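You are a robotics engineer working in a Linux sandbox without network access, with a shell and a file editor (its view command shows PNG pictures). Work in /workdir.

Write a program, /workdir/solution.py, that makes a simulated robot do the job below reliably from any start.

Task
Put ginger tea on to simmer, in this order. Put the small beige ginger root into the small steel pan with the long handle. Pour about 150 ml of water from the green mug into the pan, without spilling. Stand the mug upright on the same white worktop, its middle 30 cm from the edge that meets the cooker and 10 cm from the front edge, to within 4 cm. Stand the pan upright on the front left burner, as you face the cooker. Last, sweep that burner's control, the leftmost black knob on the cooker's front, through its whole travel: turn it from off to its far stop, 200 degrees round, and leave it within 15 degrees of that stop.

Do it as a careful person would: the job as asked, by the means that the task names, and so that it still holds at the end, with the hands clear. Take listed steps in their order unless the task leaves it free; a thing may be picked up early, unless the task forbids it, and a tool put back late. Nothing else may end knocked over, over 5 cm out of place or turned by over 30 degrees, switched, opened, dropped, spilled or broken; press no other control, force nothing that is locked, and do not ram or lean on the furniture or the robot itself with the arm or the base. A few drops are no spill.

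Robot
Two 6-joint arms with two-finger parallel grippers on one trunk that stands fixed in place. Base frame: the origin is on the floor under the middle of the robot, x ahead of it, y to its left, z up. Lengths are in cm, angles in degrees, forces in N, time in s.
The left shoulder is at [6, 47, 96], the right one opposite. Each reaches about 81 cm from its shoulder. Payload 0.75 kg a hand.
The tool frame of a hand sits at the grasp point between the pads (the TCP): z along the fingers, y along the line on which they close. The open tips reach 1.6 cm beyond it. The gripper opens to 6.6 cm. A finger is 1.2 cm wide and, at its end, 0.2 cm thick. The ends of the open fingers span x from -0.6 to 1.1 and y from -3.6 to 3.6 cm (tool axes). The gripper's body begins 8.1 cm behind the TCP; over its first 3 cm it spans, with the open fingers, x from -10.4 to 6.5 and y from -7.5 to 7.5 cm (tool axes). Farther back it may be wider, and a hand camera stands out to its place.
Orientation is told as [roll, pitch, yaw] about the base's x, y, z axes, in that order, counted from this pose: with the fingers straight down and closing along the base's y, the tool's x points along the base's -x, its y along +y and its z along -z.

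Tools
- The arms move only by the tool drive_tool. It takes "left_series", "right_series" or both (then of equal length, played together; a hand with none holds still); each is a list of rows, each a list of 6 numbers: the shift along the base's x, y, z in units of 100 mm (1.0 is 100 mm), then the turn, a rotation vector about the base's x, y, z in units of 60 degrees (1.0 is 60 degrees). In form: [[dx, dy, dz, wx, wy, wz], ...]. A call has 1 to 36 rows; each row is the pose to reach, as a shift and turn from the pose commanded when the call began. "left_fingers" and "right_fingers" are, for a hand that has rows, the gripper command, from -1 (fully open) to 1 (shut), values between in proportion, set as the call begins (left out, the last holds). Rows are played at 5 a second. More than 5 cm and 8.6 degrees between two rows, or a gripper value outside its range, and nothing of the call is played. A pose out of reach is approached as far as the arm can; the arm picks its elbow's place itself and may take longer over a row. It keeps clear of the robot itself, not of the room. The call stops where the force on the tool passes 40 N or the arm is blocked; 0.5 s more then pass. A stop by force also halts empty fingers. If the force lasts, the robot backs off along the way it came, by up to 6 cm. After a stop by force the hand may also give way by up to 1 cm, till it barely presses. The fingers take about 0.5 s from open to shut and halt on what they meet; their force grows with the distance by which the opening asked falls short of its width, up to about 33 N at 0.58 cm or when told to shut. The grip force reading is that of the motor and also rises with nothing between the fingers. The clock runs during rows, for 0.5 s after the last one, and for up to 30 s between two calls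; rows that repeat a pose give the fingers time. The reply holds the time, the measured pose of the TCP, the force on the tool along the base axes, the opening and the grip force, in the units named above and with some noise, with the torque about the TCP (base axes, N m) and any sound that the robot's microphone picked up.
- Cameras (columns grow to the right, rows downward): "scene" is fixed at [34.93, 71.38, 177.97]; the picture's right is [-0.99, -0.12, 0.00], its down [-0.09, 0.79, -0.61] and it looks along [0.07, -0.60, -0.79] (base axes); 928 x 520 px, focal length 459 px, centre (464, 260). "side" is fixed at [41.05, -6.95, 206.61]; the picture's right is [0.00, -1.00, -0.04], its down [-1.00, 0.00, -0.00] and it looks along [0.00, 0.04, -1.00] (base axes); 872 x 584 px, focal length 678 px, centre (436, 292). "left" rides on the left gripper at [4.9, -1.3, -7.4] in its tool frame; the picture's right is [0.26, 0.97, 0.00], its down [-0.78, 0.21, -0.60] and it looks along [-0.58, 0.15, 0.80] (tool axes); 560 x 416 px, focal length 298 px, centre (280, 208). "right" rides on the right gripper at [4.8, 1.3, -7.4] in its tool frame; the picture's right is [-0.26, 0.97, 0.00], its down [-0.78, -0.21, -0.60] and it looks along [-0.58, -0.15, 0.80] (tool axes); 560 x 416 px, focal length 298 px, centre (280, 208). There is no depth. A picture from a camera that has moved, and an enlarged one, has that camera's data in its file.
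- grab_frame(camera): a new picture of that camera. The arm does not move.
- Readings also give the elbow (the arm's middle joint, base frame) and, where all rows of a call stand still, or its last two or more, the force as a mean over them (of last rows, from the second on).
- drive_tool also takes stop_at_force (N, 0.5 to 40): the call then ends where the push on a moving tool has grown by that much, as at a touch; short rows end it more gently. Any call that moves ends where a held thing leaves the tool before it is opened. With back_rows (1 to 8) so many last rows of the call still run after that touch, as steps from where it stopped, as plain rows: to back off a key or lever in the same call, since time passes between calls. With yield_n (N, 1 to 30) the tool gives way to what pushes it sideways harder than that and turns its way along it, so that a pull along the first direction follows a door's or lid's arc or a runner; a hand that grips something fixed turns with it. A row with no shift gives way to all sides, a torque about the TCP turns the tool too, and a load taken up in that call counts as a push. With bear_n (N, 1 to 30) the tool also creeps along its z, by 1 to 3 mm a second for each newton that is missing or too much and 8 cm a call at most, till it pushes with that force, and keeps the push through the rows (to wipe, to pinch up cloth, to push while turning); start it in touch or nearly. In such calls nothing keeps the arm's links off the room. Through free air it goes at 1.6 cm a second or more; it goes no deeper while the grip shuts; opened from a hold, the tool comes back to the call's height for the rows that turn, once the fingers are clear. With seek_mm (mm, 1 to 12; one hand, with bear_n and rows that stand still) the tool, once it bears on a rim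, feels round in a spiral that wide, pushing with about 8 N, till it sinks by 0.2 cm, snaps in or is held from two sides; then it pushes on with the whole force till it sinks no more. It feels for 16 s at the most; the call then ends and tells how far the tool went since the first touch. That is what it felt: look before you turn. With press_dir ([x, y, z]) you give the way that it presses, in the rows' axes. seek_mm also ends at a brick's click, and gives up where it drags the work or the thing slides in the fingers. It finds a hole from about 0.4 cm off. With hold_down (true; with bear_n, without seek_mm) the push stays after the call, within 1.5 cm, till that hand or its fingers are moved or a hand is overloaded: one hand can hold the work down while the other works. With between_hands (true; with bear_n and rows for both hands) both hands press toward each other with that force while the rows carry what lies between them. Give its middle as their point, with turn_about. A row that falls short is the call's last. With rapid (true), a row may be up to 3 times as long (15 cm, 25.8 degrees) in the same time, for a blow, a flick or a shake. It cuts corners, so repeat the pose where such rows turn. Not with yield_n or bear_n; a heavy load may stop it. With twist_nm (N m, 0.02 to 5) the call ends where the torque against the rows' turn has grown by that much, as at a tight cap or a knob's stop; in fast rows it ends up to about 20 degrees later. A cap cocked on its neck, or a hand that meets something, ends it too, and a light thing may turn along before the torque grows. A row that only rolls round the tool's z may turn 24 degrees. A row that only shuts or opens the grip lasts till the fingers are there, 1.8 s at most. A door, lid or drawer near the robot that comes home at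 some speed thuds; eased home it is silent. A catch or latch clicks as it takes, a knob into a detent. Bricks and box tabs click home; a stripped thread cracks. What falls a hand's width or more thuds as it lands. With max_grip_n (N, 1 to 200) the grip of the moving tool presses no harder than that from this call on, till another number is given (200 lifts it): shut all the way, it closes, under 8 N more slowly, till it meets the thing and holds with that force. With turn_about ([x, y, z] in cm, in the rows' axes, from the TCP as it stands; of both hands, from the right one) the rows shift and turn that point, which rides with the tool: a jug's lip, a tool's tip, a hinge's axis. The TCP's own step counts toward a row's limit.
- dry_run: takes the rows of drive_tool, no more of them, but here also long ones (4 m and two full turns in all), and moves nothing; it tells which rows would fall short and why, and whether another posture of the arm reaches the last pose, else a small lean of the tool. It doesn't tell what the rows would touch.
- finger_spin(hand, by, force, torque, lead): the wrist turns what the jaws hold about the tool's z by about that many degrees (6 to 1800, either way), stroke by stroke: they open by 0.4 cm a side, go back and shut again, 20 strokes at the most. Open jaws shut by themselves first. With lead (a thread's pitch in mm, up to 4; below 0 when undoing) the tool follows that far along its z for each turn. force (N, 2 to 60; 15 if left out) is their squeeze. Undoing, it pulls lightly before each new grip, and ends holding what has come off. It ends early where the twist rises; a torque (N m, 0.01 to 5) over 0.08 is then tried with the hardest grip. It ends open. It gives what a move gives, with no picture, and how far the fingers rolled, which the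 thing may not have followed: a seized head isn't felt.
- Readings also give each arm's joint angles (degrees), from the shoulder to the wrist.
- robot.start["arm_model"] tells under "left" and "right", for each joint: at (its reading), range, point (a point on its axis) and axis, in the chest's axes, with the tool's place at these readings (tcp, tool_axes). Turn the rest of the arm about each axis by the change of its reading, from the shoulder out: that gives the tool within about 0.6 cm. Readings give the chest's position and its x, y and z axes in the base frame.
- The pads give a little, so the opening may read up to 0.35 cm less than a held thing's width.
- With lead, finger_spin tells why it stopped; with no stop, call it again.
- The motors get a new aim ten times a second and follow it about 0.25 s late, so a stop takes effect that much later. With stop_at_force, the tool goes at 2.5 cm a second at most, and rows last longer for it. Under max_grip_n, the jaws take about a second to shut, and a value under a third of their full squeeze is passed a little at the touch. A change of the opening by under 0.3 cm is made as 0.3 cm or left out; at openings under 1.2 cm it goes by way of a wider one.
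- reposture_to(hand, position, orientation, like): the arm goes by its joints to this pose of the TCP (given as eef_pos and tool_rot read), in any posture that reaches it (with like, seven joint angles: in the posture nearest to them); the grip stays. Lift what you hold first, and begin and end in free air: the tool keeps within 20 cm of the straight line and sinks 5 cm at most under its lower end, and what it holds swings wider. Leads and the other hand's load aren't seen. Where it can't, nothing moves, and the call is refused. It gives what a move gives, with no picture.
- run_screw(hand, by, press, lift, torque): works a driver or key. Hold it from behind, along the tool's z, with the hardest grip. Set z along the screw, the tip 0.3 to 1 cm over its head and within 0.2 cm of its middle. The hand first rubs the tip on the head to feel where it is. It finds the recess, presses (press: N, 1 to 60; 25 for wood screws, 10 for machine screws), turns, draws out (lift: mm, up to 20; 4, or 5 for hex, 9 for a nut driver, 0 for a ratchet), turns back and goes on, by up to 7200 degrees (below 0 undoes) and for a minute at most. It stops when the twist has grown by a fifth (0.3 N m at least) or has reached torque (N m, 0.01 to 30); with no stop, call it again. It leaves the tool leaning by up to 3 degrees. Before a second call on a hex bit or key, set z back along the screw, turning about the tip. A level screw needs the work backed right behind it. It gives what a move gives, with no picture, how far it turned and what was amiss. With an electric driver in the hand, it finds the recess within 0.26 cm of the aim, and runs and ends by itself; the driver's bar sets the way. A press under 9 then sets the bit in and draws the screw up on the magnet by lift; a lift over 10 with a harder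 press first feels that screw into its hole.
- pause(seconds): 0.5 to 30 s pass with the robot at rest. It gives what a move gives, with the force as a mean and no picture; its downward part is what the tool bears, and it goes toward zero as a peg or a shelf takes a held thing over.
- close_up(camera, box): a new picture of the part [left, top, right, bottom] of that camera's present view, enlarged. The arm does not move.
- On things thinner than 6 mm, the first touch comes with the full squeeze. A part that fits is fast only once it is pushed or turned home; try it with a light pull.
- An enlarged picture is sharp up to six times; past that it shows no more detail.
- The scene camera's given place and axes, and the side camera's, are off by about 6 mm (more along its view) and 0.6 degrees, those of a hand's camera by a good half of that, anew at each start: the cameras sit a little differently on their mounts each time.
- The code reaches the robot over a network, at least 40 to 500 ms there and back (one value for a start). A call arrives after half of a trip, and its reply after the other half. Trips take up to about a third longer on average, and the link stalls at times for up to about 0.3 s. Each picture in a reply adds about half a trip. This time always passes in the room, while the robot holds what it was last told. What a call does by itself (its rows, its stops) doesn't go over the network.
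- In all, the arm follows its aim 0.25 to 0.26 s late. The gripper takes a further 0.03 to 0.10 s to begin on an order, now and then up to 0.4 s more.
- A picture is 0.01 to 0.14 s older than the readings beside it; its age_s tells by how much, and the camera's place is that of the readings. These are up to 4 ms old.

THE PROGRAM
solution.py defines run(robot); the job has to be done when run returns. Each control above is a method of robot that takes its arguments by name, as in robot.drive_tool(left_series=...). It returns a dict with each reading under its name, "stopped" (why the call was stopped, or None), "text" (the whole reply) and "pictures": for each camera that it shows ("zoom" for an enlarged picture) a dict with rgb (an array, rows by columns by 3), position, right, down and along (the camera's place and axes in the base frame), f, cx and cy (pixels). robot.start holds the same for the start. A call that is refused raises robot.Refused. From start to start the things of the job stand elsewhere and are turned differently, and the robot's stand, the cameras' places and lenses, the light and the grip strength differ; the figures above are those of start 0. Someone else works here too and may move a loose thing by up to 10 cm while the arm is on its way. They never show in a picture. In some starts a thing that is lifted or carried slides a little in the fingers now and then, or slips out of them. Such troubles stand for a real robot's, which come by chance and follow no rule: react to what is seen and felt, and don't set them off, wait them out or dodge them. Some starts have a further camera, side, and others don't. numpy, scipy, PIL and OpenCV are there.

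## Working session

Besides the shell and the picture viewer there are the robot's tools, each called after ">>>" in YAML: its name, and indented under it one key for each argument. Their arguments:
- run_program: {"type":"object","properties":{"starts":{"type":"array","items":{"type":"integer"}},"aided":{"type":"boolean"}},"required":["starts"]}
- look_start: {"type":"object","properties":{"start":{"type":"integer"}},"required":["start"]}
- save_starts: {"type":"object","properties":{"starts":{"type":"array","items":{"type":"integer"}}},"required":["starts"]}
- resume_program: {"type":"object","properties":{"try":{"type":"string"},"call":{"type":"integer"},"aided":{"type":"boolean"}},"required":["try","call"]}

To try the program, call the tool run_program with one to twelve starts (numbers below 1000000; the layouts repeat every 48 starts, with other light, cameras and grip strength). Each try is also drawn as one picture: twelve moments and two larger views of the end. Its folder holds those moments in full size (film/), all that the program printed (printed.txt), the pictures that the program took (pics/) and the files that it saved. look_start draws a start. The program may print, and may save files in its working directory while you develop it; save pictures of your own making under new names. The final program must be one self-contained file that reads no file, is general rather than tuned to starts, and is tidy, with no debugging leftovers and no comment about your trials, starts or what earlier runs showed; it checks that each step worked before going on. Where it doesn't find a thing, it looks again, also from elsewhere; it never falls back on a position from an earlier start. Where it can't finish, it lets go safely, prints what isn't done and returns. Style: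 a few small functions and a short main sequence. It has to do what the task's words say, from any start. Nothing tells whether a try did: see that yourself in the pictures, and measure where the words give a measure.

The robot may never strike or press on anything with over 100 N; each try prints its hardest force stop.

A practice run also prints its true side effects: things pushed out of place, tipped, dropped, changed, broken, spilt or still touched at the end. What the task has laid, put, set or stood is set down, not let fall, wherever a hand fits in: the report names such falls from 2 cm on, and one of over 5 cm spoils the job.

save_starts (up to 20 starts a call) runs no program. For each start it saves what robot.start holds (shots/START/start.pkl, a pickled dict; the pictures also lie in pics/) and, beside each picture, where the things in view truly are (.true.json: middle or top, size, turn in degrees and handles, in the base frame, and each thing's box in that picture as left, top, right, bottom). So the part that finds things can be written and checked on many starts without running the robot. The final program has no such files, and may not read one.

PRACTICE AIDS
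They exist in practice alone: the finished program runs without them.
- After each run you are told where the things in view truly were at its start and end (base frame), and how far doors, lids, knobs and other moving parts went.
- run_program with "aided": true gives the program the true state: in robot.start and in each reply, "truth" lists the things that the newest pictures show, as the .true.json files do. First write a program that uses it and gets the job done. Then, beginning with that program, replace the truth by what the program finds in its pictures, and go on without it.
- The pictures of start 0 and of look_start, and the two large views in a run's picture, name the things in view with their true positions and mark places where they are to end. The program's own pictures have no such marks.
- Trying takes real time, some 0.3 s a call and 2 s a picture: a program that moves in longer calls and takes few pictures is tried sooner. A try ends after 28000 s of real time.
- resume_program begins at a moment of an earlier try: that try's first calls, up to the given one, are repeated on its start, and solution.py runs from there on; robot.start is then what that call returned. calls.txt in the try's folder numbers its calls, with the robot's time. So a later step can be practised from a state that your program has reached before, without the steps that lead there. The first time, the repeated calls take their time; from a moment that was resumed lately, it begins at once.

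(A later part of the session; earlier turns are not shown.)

View /workdir/dev/a.png

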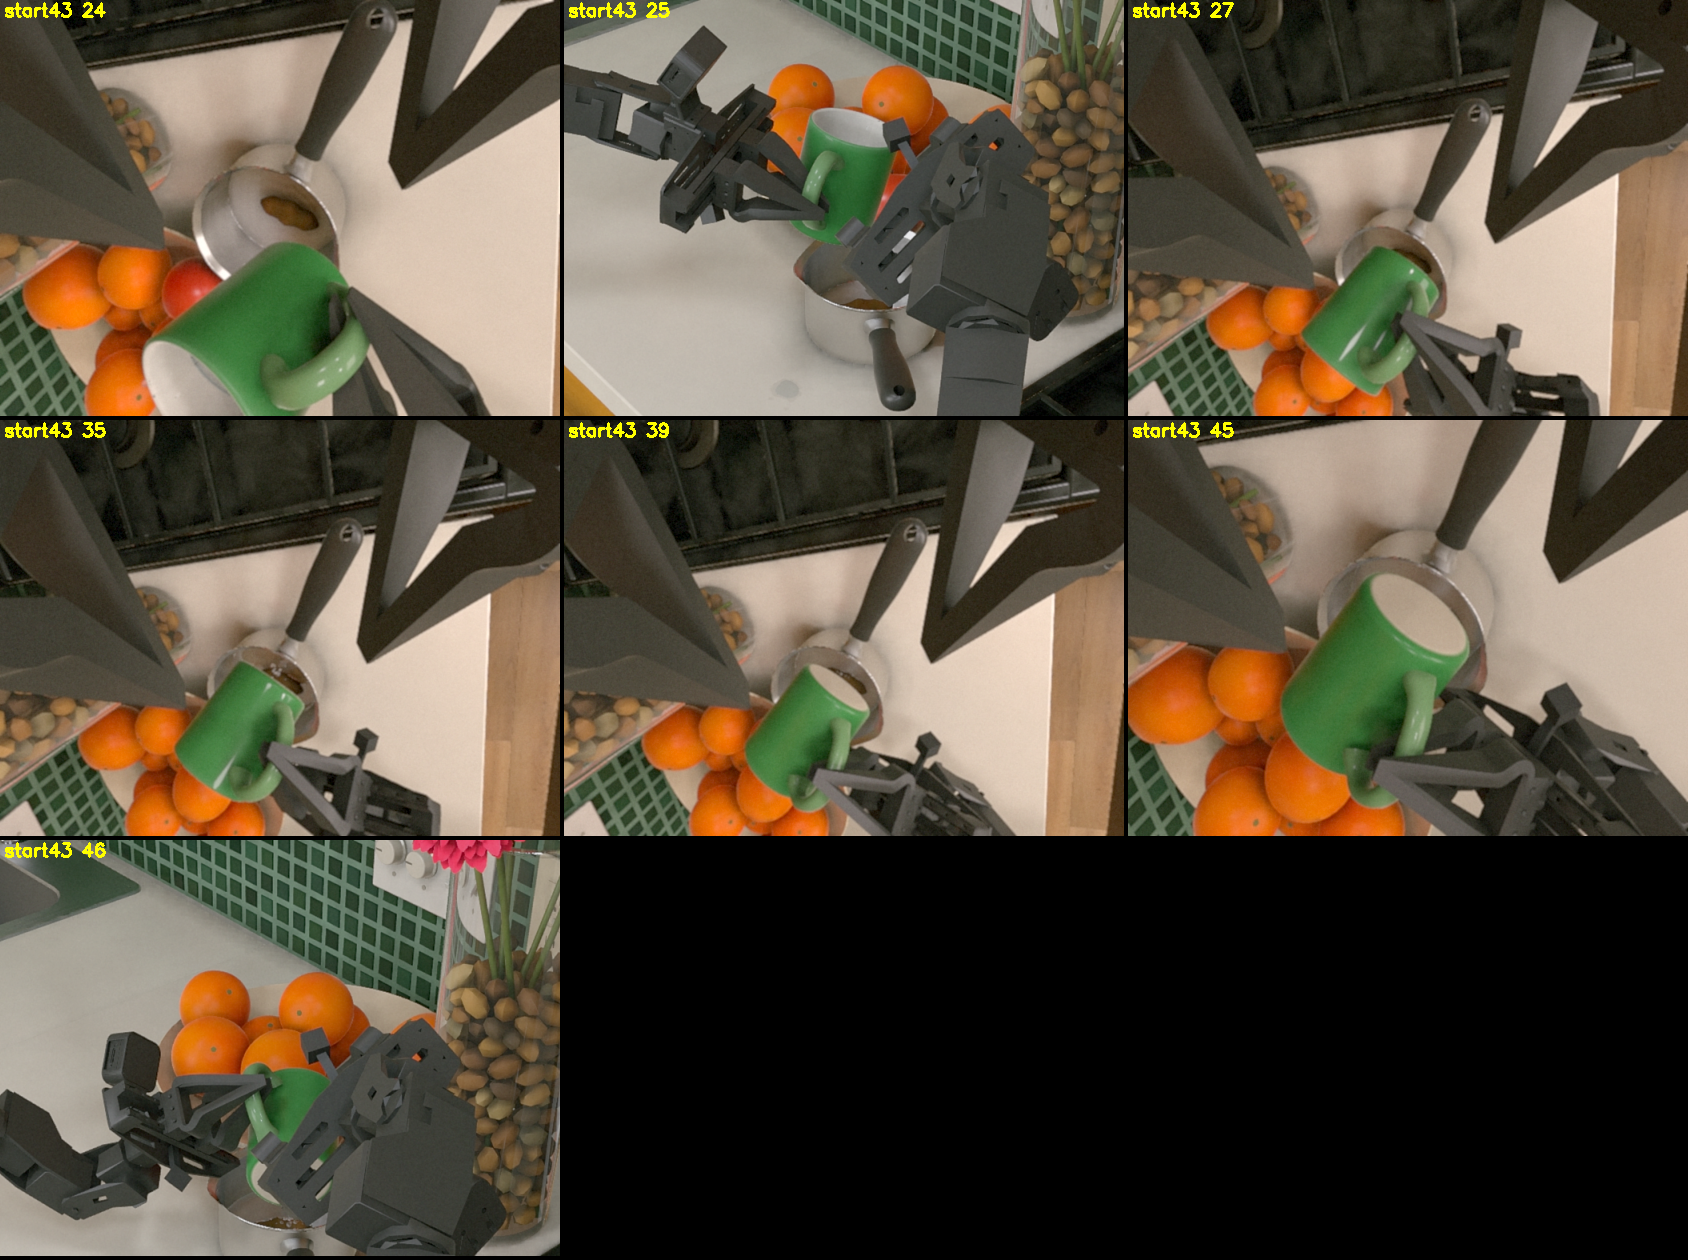

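```bash
cd /workdir && wc -l src/*.py dev/x.py && cat src/a_geom.py src/b_view.py
```

```text
   79 src/a_geom.py
  252 src/b_view.py
  140 src/c_models.py
  259 src/d_arm.py
   30 src/e_find.py
   93 src/f_kitchen.py
   90 src/g_ginger.py
  153 src/h_mug.py
   88 src/i_pan.py
   61 src/k_knob.py
   40 src/z_main.py
   60 dev/x.py
 1345 total
"""Ginger tea: ginger into the pan, water from the mug, mug aside, pan on the burner, knob round.

Lengths are in cm, angles in degrees, places in the robot's base frame.
"""
import copy
from collections import namedtuple
from itertools import chain, product

import cv2
import numpy as np
from scipy import ndimage
from scipy.spatial import ConvexHull, cKDTree
from scipy.spatial.transform import Rotation

X, Y, Z = np.eye(3)
FINGERS_DOWN = np.diag([-1.0, 1.0, -1.0])

SHOULDERS = {"left": np.array([6.0, 47.0, 96.0]), "right": np.array([6.0, -47.0, 96.0])}
UPPER_ARM, FOREARM, HAND_LENGTH, ELBOW_OFFSET = 30.6, 30.0, 20.0, 11.25
FULL_STRETCH = 58.5
CAMERA_PLACE = np.array([4.9, 0, -7.4])
JOINT_RANGE = np.array([(-175, 175), (-104, 70), (0, 0), (2, 178), (-175, 175), (-105, 126), (-175, 175)])

WORKTOP_Z, GRATE_Z, CLEAR_Z = 91.4, 94.6, 108.0
MUG_RADIUS, MUG_BORE, MUG_HEIGHT, MUG_DEPTH = 3.87, 3.5, 9.5, 8.9
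HOOKED_AXES = Rotation.from_rotvec([78, -99, -79], degrees=True).as_matrix()
PAN_RADIUS, PAN_HEIGHT, HANDLE_COURSE = 6.8, 6.9, -125
DIAL_RADIUS, KNOB_TRAVEL = 3.1, 200


# ---------------------------------------------------------------- geometry

def norm(v):
    return np.linalg.norm(v, axis=-1)


def unit(v):
    v = np.asarray(v, float)
    return v / norm(v)[..., None]


def heading(angle):
    """Level unit vector(s) at this angle from the base's x axis."""
    a = np.radians(angle)
    return np.stack([np.cos(a), np.sin(a), np.zeros_like(a)], -1)


def bearing(v):
    return np.degrees(np.arctan2(v[1], v[0]))


def wrap(angle):
    return (angle + 180) % 360 - 180


def turn(vector):
    """Rotation matrix of a rotation vector."""
    return Rotation.from_rotvec(vector, degrees=True).as_matrix()


def turn_of(matrix):
    return Rotation.from_matrix(matrix).as_rotvec(degrees=True)


def angle_between(a, b):
    return np.degrees(np.arccos(np.clip(unit(a) @ unit(b), -1, 1)))


def tool_axes(along, closing):
    z = unit(along)
    y = unit(closing - z * (closing @ z))
    return np.column_stack([np.cross(y, z), y, z])


def aim(course, dip):
    """Tool axes that point along a course, dipped below level, the jaws closing level."""
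    d = np.radians(dip)
    return tool_axes(heading(course) * np.cos(d) - Z * np.sin(d), heading(course + 90))


# ---------------------------------------------------------------- pictures

def sample(image, pixels):
    return ndimage.map_coordinates(image, [pixels[..., 1] - 0.5, pixels[..., 0] - 0.5], order=1, mode="nearest")


class View:
    """A picture with its camera; `hidden` marks the pixels that the hand's own fingers cover."""

    def __init__(self, picture):
        self.rgb = np.asarray(picture["rgb"], np.float32)
        self.eye = np.array(picture["position"], float)
        self.axes = np.array([picture[k] for k in ("right", "down", "along")], float)
        self.f, self.centre = picture["f"], np.array([picture["cx"], picture["cy"]], float)
        self.size = np.array(self.rgb.shape[1::-1])
        self.hidden = np.zeros(self.rgb.shape[:2], np.uint8)
        self.maps = {}

    def project(self, points):
        c = (points - self.eye) @ self.axes.T
        return self.centre + self.f * c[..., :2] / np.maximum(c[..., 2:], 0.05)

    def rays(self, pixels):
        return unit((pixels - self.centre) / self.f @ self.axes[:2] + self.axes[2])

    def scale(self, points):
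        """Pixels to the cm at these points."""
        return self.f / np.maximum((points - self.eye) @ self.axes[2], 1.0)

    def box(self, place, radius):
        """A part of the picture, of the picture's shape, that holds this much round a place."""
        half = np.minimum(radius * self.scale(place) * self.size / self.size[1], self.size / 2)
        middle = np.clip(self.project(place), half, self.size - half)
        return np.r_[middle - half, middle + half].round().astype(int).tolist()

    def shows(self, pixels):
        inside = np.all((pixels > 1) & (pixels < self.size - 1), -1)
        u, v = np.moveaxis(np.clip(pixels, 0, self.size - 1).astype(int), -1, 0)
        return inside & (self.hidden[v, u] == 0)

    def read(self, quality, pixels):
        """How green, dark, ... the picture is at these pixels, for the light that falls there."""
        if quality not in self.maps:
            light = cv2.blur(self.rgb.mean(2), (61, 61)) + 25
            self.maps[quality] = QUALITIES[quality](*np.moveaxis(cv2.GaussianBlur(self.rgb, (0, 0), 0.7), -1, 0)) / light
        return sample(self.maps[quality], pixels)

    def without_cooker(self, corner):
        """The same view with all to the right of the worktop hidden."""
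        view = copy.copy(self)
        rays = self.rays(np.dstack(np.meshgrid(*(np.arange(n) + 0.5 for n in self.size))))
        beside = self.eye[1] + rays[..., 1] * (corner[2] - self.eye[2]) / np.minimum(rays[..., 2], -1e-3)
        view.hidden = self.hidden | (beside < corner[1] + 0.8)
        return view

    def hide(self, points):
        outline = self.project(points).clip(-5000, 5000).astype(np.int32)
        cv2.fillConvexPoly(self.hidden, cv2.convexHull(outline), 1)

    def hide_fingers(self, tcp, axes, opening):
        ribs = [(1.8, -0.8, 0.8, -0.15, 0.45), (-3.5, -3.5, 2.3, 0.2, 2.7), (-5.5, -4.6, 3.1, 0.4, 3.1),
                (-7.0, -4.6, 3.0, 0.5, 3.1)]
        for side in (-1, 1):
            corners = np.array([(x, side * (opening / 2 + y), z)
                                for z, *box in ribs for x in box[:2] for y in box[2:]])
            self.hide(tcp + corners @ axes.T)
        smooth = cv2.medianBlur(self.rgb.astype(np.uint8), 5).astype(float)
        grey = (smooth.max(2) < 150) & (np.ptp(smooth, axis=2) < 12 + 0.33 * smooth.max(2))
        self.hidden = cv2.dilate(cv2.dilate(self.hidden, np.ones((9, 9))) & grey, np.ones((9, 9)))

    def rotate(self, rotation, pivot):
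        self.eye = pivot + rotation @ (self.eye - pivot)
        self.axes = self.axes @ rotation.T


QUALITIES = {
    "green": lambda r, g, b: 3 * np.maximum(g - r, -0.1 * g),
    "dark": lambda r, g, b: -0.45 * (r + g + b),
    "tan": lambda r, g, b: 2.5 * np.minimum(0.8 * r - b, 4 * (g - 0.5 * r)),
    "pale": lambda r, g, b: 3 * r,
    "white": lambda r, g, b: 1.3 * np.minimum(np.minimum(r, g), b),
}


def squaring_turn(view, doubt):
    """The rotation that makes the room's straight edges in a view run along the base axes."""
    grey = np.sqrt(view.rgb.mean(2) * 255).astype(np.uint8)
    found = cv2.createLineSegmentDetector().detect(grey)[0]
    if found is None:
        return np.eye(3)
    ends = found.reshape(-1, 2, 2) + 0.5
    length = norm(ends[:, 1] - ends[:, 0])
    keep = (length > 12) & view.shows(ends.mean(1))
    if keep.sum() < 5:
        return np.eye(3)
    rays, length = view.rays(ends[keep]), length[keep]
    normals = unit(np.cross(rays[:, 0], rays[:, 1]))
    noise = np.hypot(0.5 / length, 0.004)[:, None] * np.sqrt(1 - unit(rays.sum(1)) ** 2).clip(0.2)
    doubt = np.radians(doubt)
    steps = np.linspace(-2.4, 2.4, 15) * doubt
    tries = np.stack(np.meshgrid(steps, steps, steps), -1).reshape(-1, 3)
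    misses = (normals + np.cross(tries[:, None], normals)) / (noise + 0.17 * doubt)
    votes = np.exp(-0.5 * (misses ** 2).min(2)) @ np.minimum(length, 80)
    best = Rotation.from_rotvec(tries[np.argmax(votes * np.exp(-0.02 * (norm(tries) / doubt) ** 2))])
    each = np.arange(len(normals))
    for width in (4, 3, 3, 2, 1.5, 1.5, 1.5):
        n = best.apply(normals)
        axis = np.abs(n / noise).argmin(1)
        miss = (n / noise)[each, axis]
        slope = np.cross(n, np.eye(3)[axis]) / noise[each, axis, None]
        weighted = slope.T / (1 + (miss / width) ** 2) ** 2
        step = np.linalg.solve(weighted @ slope + np.eye(3) / doubt ** 2,
                               weighted @ miss + best.as_rotvec() / doubt ** 2)
        best = Rotation.from_rotvec(-step) * best
    return best.as_matrix()


# ---------------------------------------------------------------- fitting outlines to pictures
# A pose is [x, y, z, yaw, lean about x, lean about y]. A model takes the camera's place in the
# thing's own frame and gives the edges seen from there.

Edge = namedtuple("Edge", "points inward seen quality")


def axes_of(pose):
    return turn([pose[4], pose[5], 0]) @ turn(Z * pose[3])


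def pose_of(place, axes):
    swing = np.cross(Z, axes[:, 2])
    lean = swing / max(norm(swing), 1e-9) * angle_between(Z, axes[:, 2])
    return np.r_[place, bearing(turn(-lean) @ axes[:, 0]), lean[:2]]


def curve_edge(points, inward, eye, quality, seen=True):
    """An edge along a curve; the quality is higher on the side that `inward` points to."""
    across = unit(np.cross(np.gradient(points, axis=0), points - eye))
    across *= np.where((across * inward).sum(1) < 0, -1, 1)[:, None]
    return Edge(points, across, np.broadcast_to(seen, len(points)), quality)


def bar_edges(spine, half_width, half_depth, eye, quality):
    """Both sides of a bar of oval section whose spine lies in the x-z plane."""
    along = unit(np.gradient(spine, axis=0))
    across = unit(np.cross(along, spine - eye))
    reach = np.hypot(half_width * across[:, 1], half_depth * (across * np.cross(along, Y)).sum(1))
    return [Edge(spine + s * reach[:, None] * across, -s * across, np.ones(len(spine), bool), quality)
            for s in (1, -1)]


def hull_edge(points, eye, quality):
    """The outline of a convex body."""
    sight = aim(bearing(points.mean(0) - eye), angle_between(Z, points.mean(0) - eye) - 90)
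    local = (points - eye) @ sight
    flat = local[:, :2] / np.maximum(local[:, 2:], 0.5)
    corners = ConvexHull(flat).vertices
    corners = np.r_[corners, corners[0]]
    length = np.r_[0, np.cumsum(norm(np.diff(flat[corners], axis=0)))]
    at = np.linspace(0, length[-1], 48, endpoint=False)
    outline = np.column_stack([np.interp(at, length, column) for column in points[corners].T])
    return curve_edge(outline, points.mean(0) - outline, eye, quality)


def resample(table, count):
    table = np.array(table, float)
    at = np.linspace(0, len(table) - 1, count)
    return np.column_stack([np.interp(at, np.arange(len(table)), column) for column in table.T])


def placed_edges(view, model, pose):
    axes = axes_of(pose)
    return [Edge(pose[:3] + e.points @ axes.T, e.inward @ axes.T, e.seen, e.quality)
            for e in model((view.eye - pose[:3]) @ axes)]


def contrast(view, model, pose, shifts, margin):
    """For each shift of the pose, how plainly the picture shows the model's outline (at most 1)."""
    total, count, expected = 0, 0, 0
    for edge in placed_edges(view, model, pose):
        points, step = edge.points[edge.seen] + shifts[:, None], margin * edge.inward[edge.seen]
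        inner, outer = view.project(points + step), view.project(points - step)
        rise = view.read(edge.quality.strip("~"), inner) - view.read(edge.quality.strip("~"), outer)
        rise = 0.5 * np.tanh(np.abs(rise) * 3) if "~" in edge.quality else np.tanh(rise * 1.5)
        shown = view.shows(inner) & view.shows(outer)
        total, count, expected = total + (rise * shown).sum(1), count + shown.sum(1), expected + edge.seen.sum()
    return total / np.maximum(0.5 * (count + expected), 1)


def grid(reach, step):
    """Shifts of up to `reach` along x, y and z."""
    lines = [np.arange(-int(r / s), int(r / s) + 1) * s for r, s in zip(reach, np.broadcast_to(step, 3))]
    return np.stack(np.meshgrid(*lines), -1).reshape(-1, 3)


def candidates(view, model, pose, shifts, yaws, margin, count):
    """The best few, well apart, of all these shifts and turns of a pose."""
    poses = [pose + np.r_[0, 0, 0, yaw, 0, 0] for yaw in yaws]
    scores = np.array([contrast(view, model, p, shifts, margin) for p in poses])
    found = []
    for _ in range(count):
        i, j = np.unravel_index(scores.argmax(), scores.shape)
        found.append(poses[i] + np.r_[shifts[j], 0, 0, 0])
        scores[:, norm(shifts - shifts[j]) < 1.5] = -1
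    return found


def search(view, model, pose, shifts, yaws, margin):
    return candidates(view, model, pose, shifts, yaws, margin, 1)[0]


def edge_offsets(view, edge, reach):
    """How far inward of each point of an edge the picture has a step, and how clear that is."""
    offsets = np.linspace(-1.5, 1.5, 31) * reach
    pixels = view.project(edge.points[:, None] + offsets[:, None] * edge.inward[:, None])
    profile = view.read(edge.quality.strip("~"), pixels)
    width = np.clip(1.0 / np.median(view.scale(edge.points)) / (0.1 * reach), 1.2, 4)
    rise = ndimage.gaussian_filter1d(profile, width, order=1, mode="nearest") * width * 2.5
    rise = np.abs(rise) if "~" in edge.quality else rise
    peak = (rise * np.exp(-0.5 * (offsets / reach) ** 2))[:, 2:-2].argmax(1) + 2
    before, at, after = (rise[np.arange(len(peak)), peak + k] for k in (-1, 0, 1))
    exact = peak + np.clip(0.5 * (after - before) / np.maximum(2 * at - before - after, 1e-6), -1, 1)
    clear = np.clip((at - 0.05) / 0.15, 0, 1)
    return (exact - 15) * 0.1 * reach, clear, edge.seen & view.shows(pixels[:, 10:21]).all(1)


def fit(views, model, pose, doubt, reach=0.8):
    """Settles a pose on the edges in the views. Gives it with the share of the outline that agrees."""
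    start, doubt = np.array(pose, float), np.array(doubt, float)
    pose, free = start.copy(), np.flatnonzero(doubt)
    for reach in reach * np.array([1, 1, 0.7, 0.5, 0.35, 0.25, 0.25]):
        slopes, misses, weights, counted, seen = [], [], [], [], 0
        spins = np.radians([turn_of(axes_of(pose + 0.01 * step) @ axes_of(pose).T) * 100 for step in np.eye(6)[3:]])
        for view in views:
            for edge in placed_edges(view, model, pose):
                near = max(reach, 2 / np.median(view.scale(edge.points)))
                miss, clear, shown = edge_offsets(view, edge, near)
                slopes.append(np.c_[edge.inward, np.cross(edge.points - pose[:3], edge.inward) @ spins.T][:, free])
                misses.append(miss)
                weights.append(clear * shown / (1 + (2 * miss / near) ** 2) ** 2)
                counted.append(shown)
                seen += edge.seen.sum()
        slope, miss, weight = np.vstack(slopes), np.concatenate(misses), np.concatenate(weights)
        weighted, prior = slope.T * weight / 0.15 ** 2, 1 / doubt[free] ** 2
        pose[free] += np.linalg.solve(weighted @ slope + np.diag(prior),
                                      weighted @ miss - prior * (pose - start)[free])
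    return pose, weight.sum() / max(np.concatenate(counted).sum(), 0.5 * seen)


def best_fit(view, model, poses, doubt, reach):
    return max((fit([view], model, pose, doubt, reach) for pose in poses), key=lambda found: found[1])
```

```bash
cd /workdir && cat src/c_models.py src/d_arm.py
```

```text
# ---------------------------------------------------------------- the things' shapes

MUG_EAR = resample([(4.3, 0, 7.7), (5.3, 0, 8.05), (6.3, 0, 7.75), (6.95, 0, 6.8), (7.15, 0, 5.5),
                    (6.75, 0, 4.1), (6.0, 0, 3.0), (5.2, 0, 2.3), (4.3, 0, 1.95)], 17)
PAN_GRIP = resample([(9.4, 0, 5.5, 1.2), (11, 0, 5.95, 1.15), (13, 0, 6.5, 1.33), (15, 0, 7.1, 1.48),
                     (17, 0, 7.65, 1.52), (19, 0, 8.2, 1.5), (20.3, 0, 8.55, 1.4)], 22)
PAN_GRIP_SKIN = np.vstack([[x, 0, z] + heading(np.arange(0, 360, 15)) @ [wide * Y, wide * (0.7 * Z - 0.2 * X), 0 * X]
                           for x, _, z, wide in [*PAN_GRIP[::3], (21.2, 0, 8.8, 0.95), (21.7, 0, 8.95, 0.3)]])


def before_cylinder(points, eye, radius, height):
    """Which points have an upright cylinder on their line of sight, before or behind them."""
    ray = points - eye
    nearest = -(ray[:, :2] @ eye[:2]) / (ray[:, :2] ** 2).sum(1)
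    rise = np.where(np.abs(ray[:, 2]) < 1e-6, 1e-6, ray[:, 2])
    ends = np.sort(np.column_stack([-eye[2] / rise, (height - eye[2]) / rise]), 1)
    t = np.clip(nearest, ends[:, 0], ends[:, 1])
    return norm(eye[:2] + t[:, None] * ray[:, :2]) < radius


def mug_body(eye):
    facing = bearing(eye)
    half = np.degrees(np.arccos(MUG_RADIUS / max(norm(eye[:2]), MUG_RADIUS + 0.1)))
    heights = np.linspace(1, MUG_HEIGHT - 0.5, 14)[:, None] * Z
    edges = [curve_edge(MUG_RADIUS * heading(a) + heights, -heading(a), eye, "green")
             for a in (facing - half, facing + half)]
    front = heading(facing + np.linspace(-0.9, 0.9, 20) * half)
    back = heading(facing + 180 + np.linspace(-0.9, 0.9, 20) * (180 - half))
    edges.append(curve_edge(3.8 * (front if eye[2] > 0 else back) + 0.35 * Z, Z if eye[2] > 0 else -back, eye, "green"))
    if eye[2] > MUG_HEIGHT + 1.5:
        around = heading(facing + np.linspace(-180, 180, 36, endpoint=False))
        edges.append(curve_edge(3.75 * around + MUG_HEIGHT * Z, around, eye, "green"))
    else:
        edges.append(curve_edge(3.85 * front + (MUG_HEIGHT - 0.05) * Z, -Z, eye, "green"))
    return edges


def mug_ear(eye):
    return [e._replace(seen=~before_cylinder(e.points, eye, MUG_RADIUS + 0.2, MUG_HEIGHT))
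            for e in bar_edges(MUG_EAR, 0.75, 0.45, eye, "green")]


def mug_model(eye):
    return mug_body(eye) + mug_ear(eye)


def pan_handle(eye):
    edges = bar_edges(PAN_GRIP[:, :3], PAN_GRIP[:, 3], 1.05, eye, "dark")
    arc = np.radians(np.linspace(20, 160, 6))
    root = np.column_stack([9.1 - 0.25 * np.sin(arc), 1.1 * np.cos(arc), 5.4 + 0.9 * np.sin(arc)])
    return edges + [curve_edge(root, X, eye, "dark")]


def pan_handle_end_on(eye):
    return [hull_edge(PAN_GRIP_SKIN, eye, "dark")]


def pan_bowl(eye, spout=0.0):
    angles = np.linspace(-180, 180, 48, endpoint=False)
    spout = spout * np.exp(-((angles + 90) / 17) ** 2)
    rim = (PAN_RADIUS + spout)[:, None] * heading(angles) + PAN_HEIGHT * Z
    far = heading(bearing(eye) + 180 + np.linspace(-70, 70, 16))
    floor = 6.1 * far + 0.5 * Z
    at_rim = floor + (eye - floor) * (PAN_HEIGHT - 0.5) / max(eye[2] - 0.5, 0.1)
    return [curve_edge(rim, -heading(angles), eye, "~dark"),
            curve_edge(floor, Z, eye, "~dark", norm(at_rim[:, :2]) < 6)]


def pan_model(eye):
    return pan_handle(eye) + pan_bowl(eye, spout=0.85)


def ginger_model(eye):
    around = heading(np.linspace(0, 360, 28, endpoint=False))
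    radii, centre = np.array([3.2, 1.35, 1.05]), 1.05 * Z
    towards = unit((eye - centre) / radii)
    side = unit(np.cross(towards, X + 0.01 * Y))
    ring = around[:, :1] * side + around[:, 1:2] * np.cross(towards, side)
    return [curve_edge(centre + ring * radii, -ring * radii, eye, "tan")]


def burner_model(eye):
    """The part of a burner's pale ring that its cap doesn't hide."""
    around = heading(bearing(eye) + np.linspace(-120, 120, 42))
    return [curve_edge(5.6 * around, -around, eye, "pale")]


def corner_model(eye):
    """The worktop's corner between its front edge and the cooker."""
    run = np.linspace(1, 32, 32)[:, None]
    slab = 2.9 * Z * (eye[0] < 0)
    return [curve_edge(run * X + 0.4 * Y, Y, eye, "white"), curve_edge(run * Y - slab, X + Z * (eye[0] < 0), eye, "white")]


def dial_model(eye):
    """The dial plate of a cooker knob; z is the knob's axis, x is up. Its foot is lost against a dark gap."""
    around = heading(np.linspace(-140, 140, 41))
    return [curve_edge(DIAL_RADIUS * around + 0.2 * Z, -around, eye, "dark")]


def mark_model(eye):
    """The yellow mark on a knob's bar."""
    line = np.linspace(0.6, 1.6, 12)[:, None] * X + 2.9 * Z
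    return [curve_edge(line + 0.14 * s * Y, -s * Y, eye, "tan") for s in (1, -1)]


# ---------------------------------------------------------------- keeping clear

def block(xs, ys, zs):
    lines = [np.linspace(low, high, int((high - low) / 1.2) + 2) for low, high in (xs, ys, zs)]
    return np.stack(np.meshgrid(*lines), -1).reshape(-1, 3)


def tube(radius, low, high):
    return np.vstack([radius * heading(np.arange(0, 360, 50 / radius)) + z * Z for z in np.arange(high, low - 0.1, -0.95)])


def hand_cloud(opening):
    """Points on the gripper, in its tool frame."""
    finger = np.vstack([block((-wide, wide + 0.2), (opening / 2, opening / 2 + thick), (z, z))
                        for z, wide, thick in resample([(1.6, 0.6, 0.2), (-2.4, 2, 1.8), (-6.4, 3, 2.7)], 9)])
    return np.vstack([finger, finger * [1, -1, 1], block((-3, 3), (-7.7, 7.7), (-11, -7.2)),
                      block((4, 6.5), (-2.4, 2.4), (-9.3, -6.8)), block((-10.4, -3), (-2.5, 2.5), (-14, -9)),
                      block((-3, 3), (-2.5, 2.5), (-20, -11))])


GINGER_CLOUD = np.vstack([block((-3.3, 3.3), (-0.7, 0.7), (0.7, 1.6)), block((-2, 2), (-1.4, 1.4), (0, 2.2))])
MUG_CLOUD = np.vstack([tube(MUG_RADIUS, 0, MUG_HEIGHT), *(MUG_EAR + [0.5, y, 0] for y in (-0.8, 0.8))])
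PAN_CLOUD = np.vstack([tube(PAN_RADIUS, 0, PAN_HEIGHT), block((-1, 1), (-7.6, -7.6), (PAN_HEIGHT, PAN_HEIGHT)),
                       block((7, 9), (-1, 1), (6.2, 6.2)), *(PAN_GRIP[:, :3] + [0, y, 1] for y in (-1.2, 0, 1.2))])


def placed(cloud, pose):
    return pose[:3] + cloud @ axes_of(pose).T


def clearance(cloud, obstacles):
    """The least distance, counted up to 2 cm, from a cloud of points to a tree of obstacles."""
    return min(obstacles.query(cloud, distance_upper_bound=2)[0].min(), 2)


# ---------------------------------------------------------------- the arms

class Setback(Exception):
    """A step has gone wrong and has to be begun again."""


def postures(side, place, axes):
    """Both sets of joint angles (wrist bent either way) that reach a pose; none if it is too far."""
    mirror = -1 if side == "left" else 1
    span = span_of(side, place, axes)
    reach = norm(span)
    if not 9 < reach < UPPER_ARM + FOREARM - 0.3:
        return []
    lift, fold = (np.degrees(np.arccos((a * a + reach * reach - b * b) / (2 * a * reach)))
                  for a, b in ((UPPER_ARM, FOREARM), (FOREARM, UPPER_ARM)))
    waist, lean = bearing(span), angle_between(Z, span)
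    at_wrist = (turn(Z * waist) @ turn(Y * (lean + fold))).T @ axes
    bend = angle_between(Z, at_wrist[:, 2])
    first = bearing(at_wrist[:, 2])
    last = bearing((turn(Z * first) @ turn(Y * bend)).T @ at_wrist[:, 0])
    return [np.array([mirror * waist, lean - lift - ELBOW_OFFSET, 0, lift + fold + ELBOW_OFFSET,
                      mirror * wrap(first + flip), sign * bend, mirror * wrap(last + flip)])
            for flip, sign in ((0, 1), (180, -1))]


def leeway(joints):
    """Degrees that the joint nearest to its stop has left."""
    return np.delete(np.minimum(joints - JOINT_RANGE[:, 0], JOINT_RANGE[:, 1] - joints), 2).min()


def wrist_ease(joints):
    return np.minimum(joints - JOINT_RANGE[:, 0], JOINT_RANGE[:, 1] - joints)[4:].min()


def span_of(side, place, axes):
    """From the shoulder to the wrist."""
    return place - HAND_LENGTH * axes[:, 2] - SHOULDERS[side]


def in_reach(side, place, axes):
    return (norm(span_of(side, place, axes)) < FULL_STRETCH - 0.2
            and any(leeway(joints) > 5 for joints in postures(side, place, axes)))


def drawn_in(side, place, axes):
    """The place itself or, if it is too far, the nearest one on its level that the arm stretches to."""
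    span = span_of(side, place, axes)
    excess = norm(span[:2]) - np.sqrt(max(FULL_STRETCH ** 2 - span[2] ** 2, 0))
    return place - max(excess, 0) * heading(bearing(span))


def first_in_reach(side, poses):
    for pose in poses:
        if in_reach(side, *pose):
            return pose
    raise Setback(f"the {side} arm can't reach")


def between(start, end, step, swing):
    """Poses from one to another, the last included, at most `step` and `swing` apart."""
    rotation = turn_of(end[1] @ start[1].T)
    count = int(np.ceil(max(norm(end[0] - start[0]) / step, norm(rotation) / swing, 1)))
    return [(start[0] + share * (end[0] - start[0]), turn(share * rotation) @ start[1])
            for share in np.arange(1, count + 1) / count]


class Hand:
    """An arm with its gripper and camera. `skew` is what the tool is truly turned beyond its reading."""

    def __init__(self, robot, side, readings):
        self.robot, self.side, self.readings = robot, side, readings
        self.skew = np.eye(3)
        self.load = self.hold = self.taken_at = None

    def call(self, control, **arguments):
        reply = getattr(self.robot, control)(**arguments)
        self.readings.update(reply)
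        return reply

    def reading(self, name):
        return np.array(self.readings[f"{self.side}_{name}"], float)

    @property
    def place(self):
        return self.reading("eef_pos")

    @property
    def read_axes(self):
        return Rotation.from_euler("xyz", self.reading("tool_rot"), degrees=True).as_matrix() @ FINGERS_DOWN

    @property
    def axes(self):
        return self.read_axes @ self.skew

    @property
    def opening(self):
        return float(self.reading("grip_width"))

    def note_hold(self, pose):
        """Remembers how the thing at this pose sits in the hand."""
        self.hold = self.axes.T @ (pose[:3] - self.place), self.axes.T @ axes_of(pose)

    def held_pose(self, slip=np.eye(3)):
        return pose_of(self.place + self.axes @ slip @ self.hold[0], self.axes @ slip @ self.hold[1])

    def bringing(self, place, axes):
        """The tool's pose that has the held thing at this place, with these axes."""
        tool = axes @ self.hold[1].T
        return place - tool @ self.hold[0], tool

    def play(self, poses, **options):
        """Plays poses as rows, from where the tool is. Tells whether they all ran."""
        place, axes = self.place, self.axes
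        for first in range(0, len(poses), 36):
            part = poses[first:first + 36]
            rows = [np.r_[(p - place) / 10, turn_of(a @ axes.T) / 60].tolist() for p, a in part]
            if self.call("drive_tool", **{f"{self.side}_series": rows}, **options)["stopped"]:
                print('STOP', self.readings['stopped'][:75])  #dbg
                self.check_load()
                return False
            if norm(turn_of(part[-1][1] @ self.axes.T)) > 6: print('SHORT', self.reading('joint angles').round())  #dbg
            place, axes = part[-1]
        self.check_load()
        return True

    def move(self, place, axes=None, speed=12.0, within=4.0, **options):
        """Goes straight to a pose and makes up for sag till it is `within` so many cm of it."""
        axes = self.axes if axes is None else axes
        goal = drawn_in(self.side, place, axes), axes
        stops = 0
        for _ in range(4):
            poses = between((self.place, self.axes), goal, speed / 5, min(0.6 * speed, 8))
            stopped = not self.play(poses + poses[-1:], **options)
            miss = max(norm(goal[0] - self.place), norm(turn_of(goal[1] @ self.axes.T)) / 4)
            if miss < within or stopped and "stop_at_force" in options:
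                return
            stops += stopped
            if stops > 1:
                raise Setback(f"the {self.side} arm is blocked")

    def swing_to(self, place, axes, like=None):
        """Goes through free air by the joints, into the posture that is farthest from their stops."""
        place = drawn_in(self.side, place, axes @ self.skew.T)
        options = postures(self.side, place, axes @ self.skew.T)
        if like is None:
            like = max(options, key=wrist_ease)
        orientation = Rotation.from_matrix(axes @ self.skew.T @ FINGERS_DOWN).as_euler("xyz", degrees=True)
        return not self.call("reposture_to", hand=self.side, position=place.tolist(), orientation=orientation.tolist(),
                             like=like.tolist())["stopped"]

    def travel(self, place, axes, like=None):
        """Rises clear of the things on the worktop, crosses over, and comes down to a pose."""
        if self.place[2] < CLEAR_Z - 1:
            self.move(np.r_[self.place[:2], CLEAR_Z])
        self.swing_to(np.r_[place[:2], max(place[2], CLEAR_Z)], axes, like)
        self.move(place, axes, within=0.6)

    def park(self):
        place = SHOULDERS[self.side] + [22, 0, 20]
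        if norm(self.place - place) > 4:
            self.travel(place, FINGERS_DOWN)

    def hover(self, target, distance, dip, aside=0.12):
        """Has the camera look at a place past the fingers, as steeply as the arm can, up to `dip`."""
        course = bearing(target - SHOULDERS[self.side])
        ahead = distance * np.array([-0.11, aside if self.side == "left" else -aside, 1])
        self.travel(*first_in_reach(self.side, [(target - aim(course, d) @ ahead, aim(course, d))
                                                for d in range(dip, 25, -3)]))

    def overlook(self, target, distance):
        """Has the camera, rolled above the fingers, look down between them at a place beyond the arm's reach."""
        course = bearing(target - SHOULDERS[self.side])

        def pose(dip):
            sight = aim(course, dip)[:, 2]
            axes = turn(130 * sight) @ aim(course, dip + 22)
            return target - distance * sight - axes @ CAMERA_PLACE, axes
        self.travel(*first_in_reach(self.side, map(pose, range(48, 10, -3))))

    def touch(self, direction, force, rows):
        """Creeps on until the tool bears lightly on something. Gives how far it went."""
        place = self.place
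        self.play([(place, self.axes)] * rows, bear_n=force, press_dir=unit(direction).tolist())
        return (self.place - place) @ unit(direction)

    def fingers(self, opening, rows=3, **options):
        command = float(np.clip(1 - opening / 3.3, -1, 1))
        self.play([(self.place, self.axes)] * rows, **{f"{self.side}_fingers": command}, **options)
        return self.opening

    def check_load(self):
        if self.load and self.opening < self.load.least_width:
            name, self.load = self.load.name, None
            raise Setback(f"the {name} isn't between the fingers")

    def grasp(self, thing, pose, force):
        """Shuts the fingers on the thing that stands at this pose."""
        self.fingers(0, rows=8, max_grip_n=force)
        self.note_hold(pose)
        self.load, self.taken_at = thing, (self.place, self.axes)
        self.check_load()

    def set_down(self, place, axes, by_feel=False):
        """Carries the load over a pose of the tool and lowers it till it stands.

        The joints' friction reads as a force when a move sets in, so the tool is sinking before it feels.
        """
        self.move(np.r_[place[:2], max(self.place[2], place[2] + 6)], axes, speed=8, within=1.5)
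        self.move(place + 6 * Z, axes, speed=6, within=0.5)
        self.move(place + 1.5 * Z, axes, speed=4, within=4 if by_feel else 0.6)
        print('over', self.place - place, self.reading('wrist_force'))  #dbg
        if by_feel:
            self.move(place - 2.5 * Z, axes, speed=2, stop_at_force=7)
            print('set down', self.place - place, self.reading('wrist_force'))  #dbg
        if self.place[2] > place[2] + 1 or not by_feel:
            self.move(place - 0.3 * Z, axes, speed=2)
            print('further', self.place - place, self.reading('wrist_force'))  #dbg

    def withdraw(self):
        """Puts a load back where it was taken, draws the open fingers back, and parks."""
        if self.load:
            place, axes = self.taken_at
            self.move(np.r_[self.place[:2], max(self.place[2] + 3, place[2] + 7)], axes, speed=6)
            self.set_down(place, axes)
        if self.place[2] < CLEAR_Z:
            self.let_go(-8 * self.axes[:, 2])
        elif self.opening < 6:
            self.fingers(6.6)
        self.park()

    def let_go(self, away):
        """Opens as far as the load needs, draws back, and opens fully."""
        slack, self.load = 5 if self.load is PAN else 1.5, None
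        self.fingers(self.opening + slack, rows=4)
        self.move(self.place + away, speed=6)
        self.fingers(6.6)

    def close_up(self, view, place, radius):
        """An enlarged picture of what lies round a place in the view just taken."""
        zoomed = View(self.call("close_up", camera=self.side, box=view.box(place, radius))["pictures"]["zoom"])
        zoomed.hide_fingers(self.place, self.read_axes, self.opening)
        zoomed.rotate(self.axes @ self.read_axes.T, self.place)
        return zoomed

    def look(self, level=True):
        """A picture of the hand's camera, set square by the room's edges."""
        view = View(self.call("grab_frame", camera=self.side)["pictures"][self.side])
        view.hide_fingers(self.place, self.read_axes, self.opening)
        if level:
            self.skew = self.read_axes.T @ squaring_turn(view, 3.0) @ self.read_axes
        view.rotate(self.axes @ self.read_axes.T, self.place)
        return view

    def hide_load(self, view):
        if self.load:
            view.hide(placed(1.08 * self.load.cloud, self.held_pose()))
        return view
```

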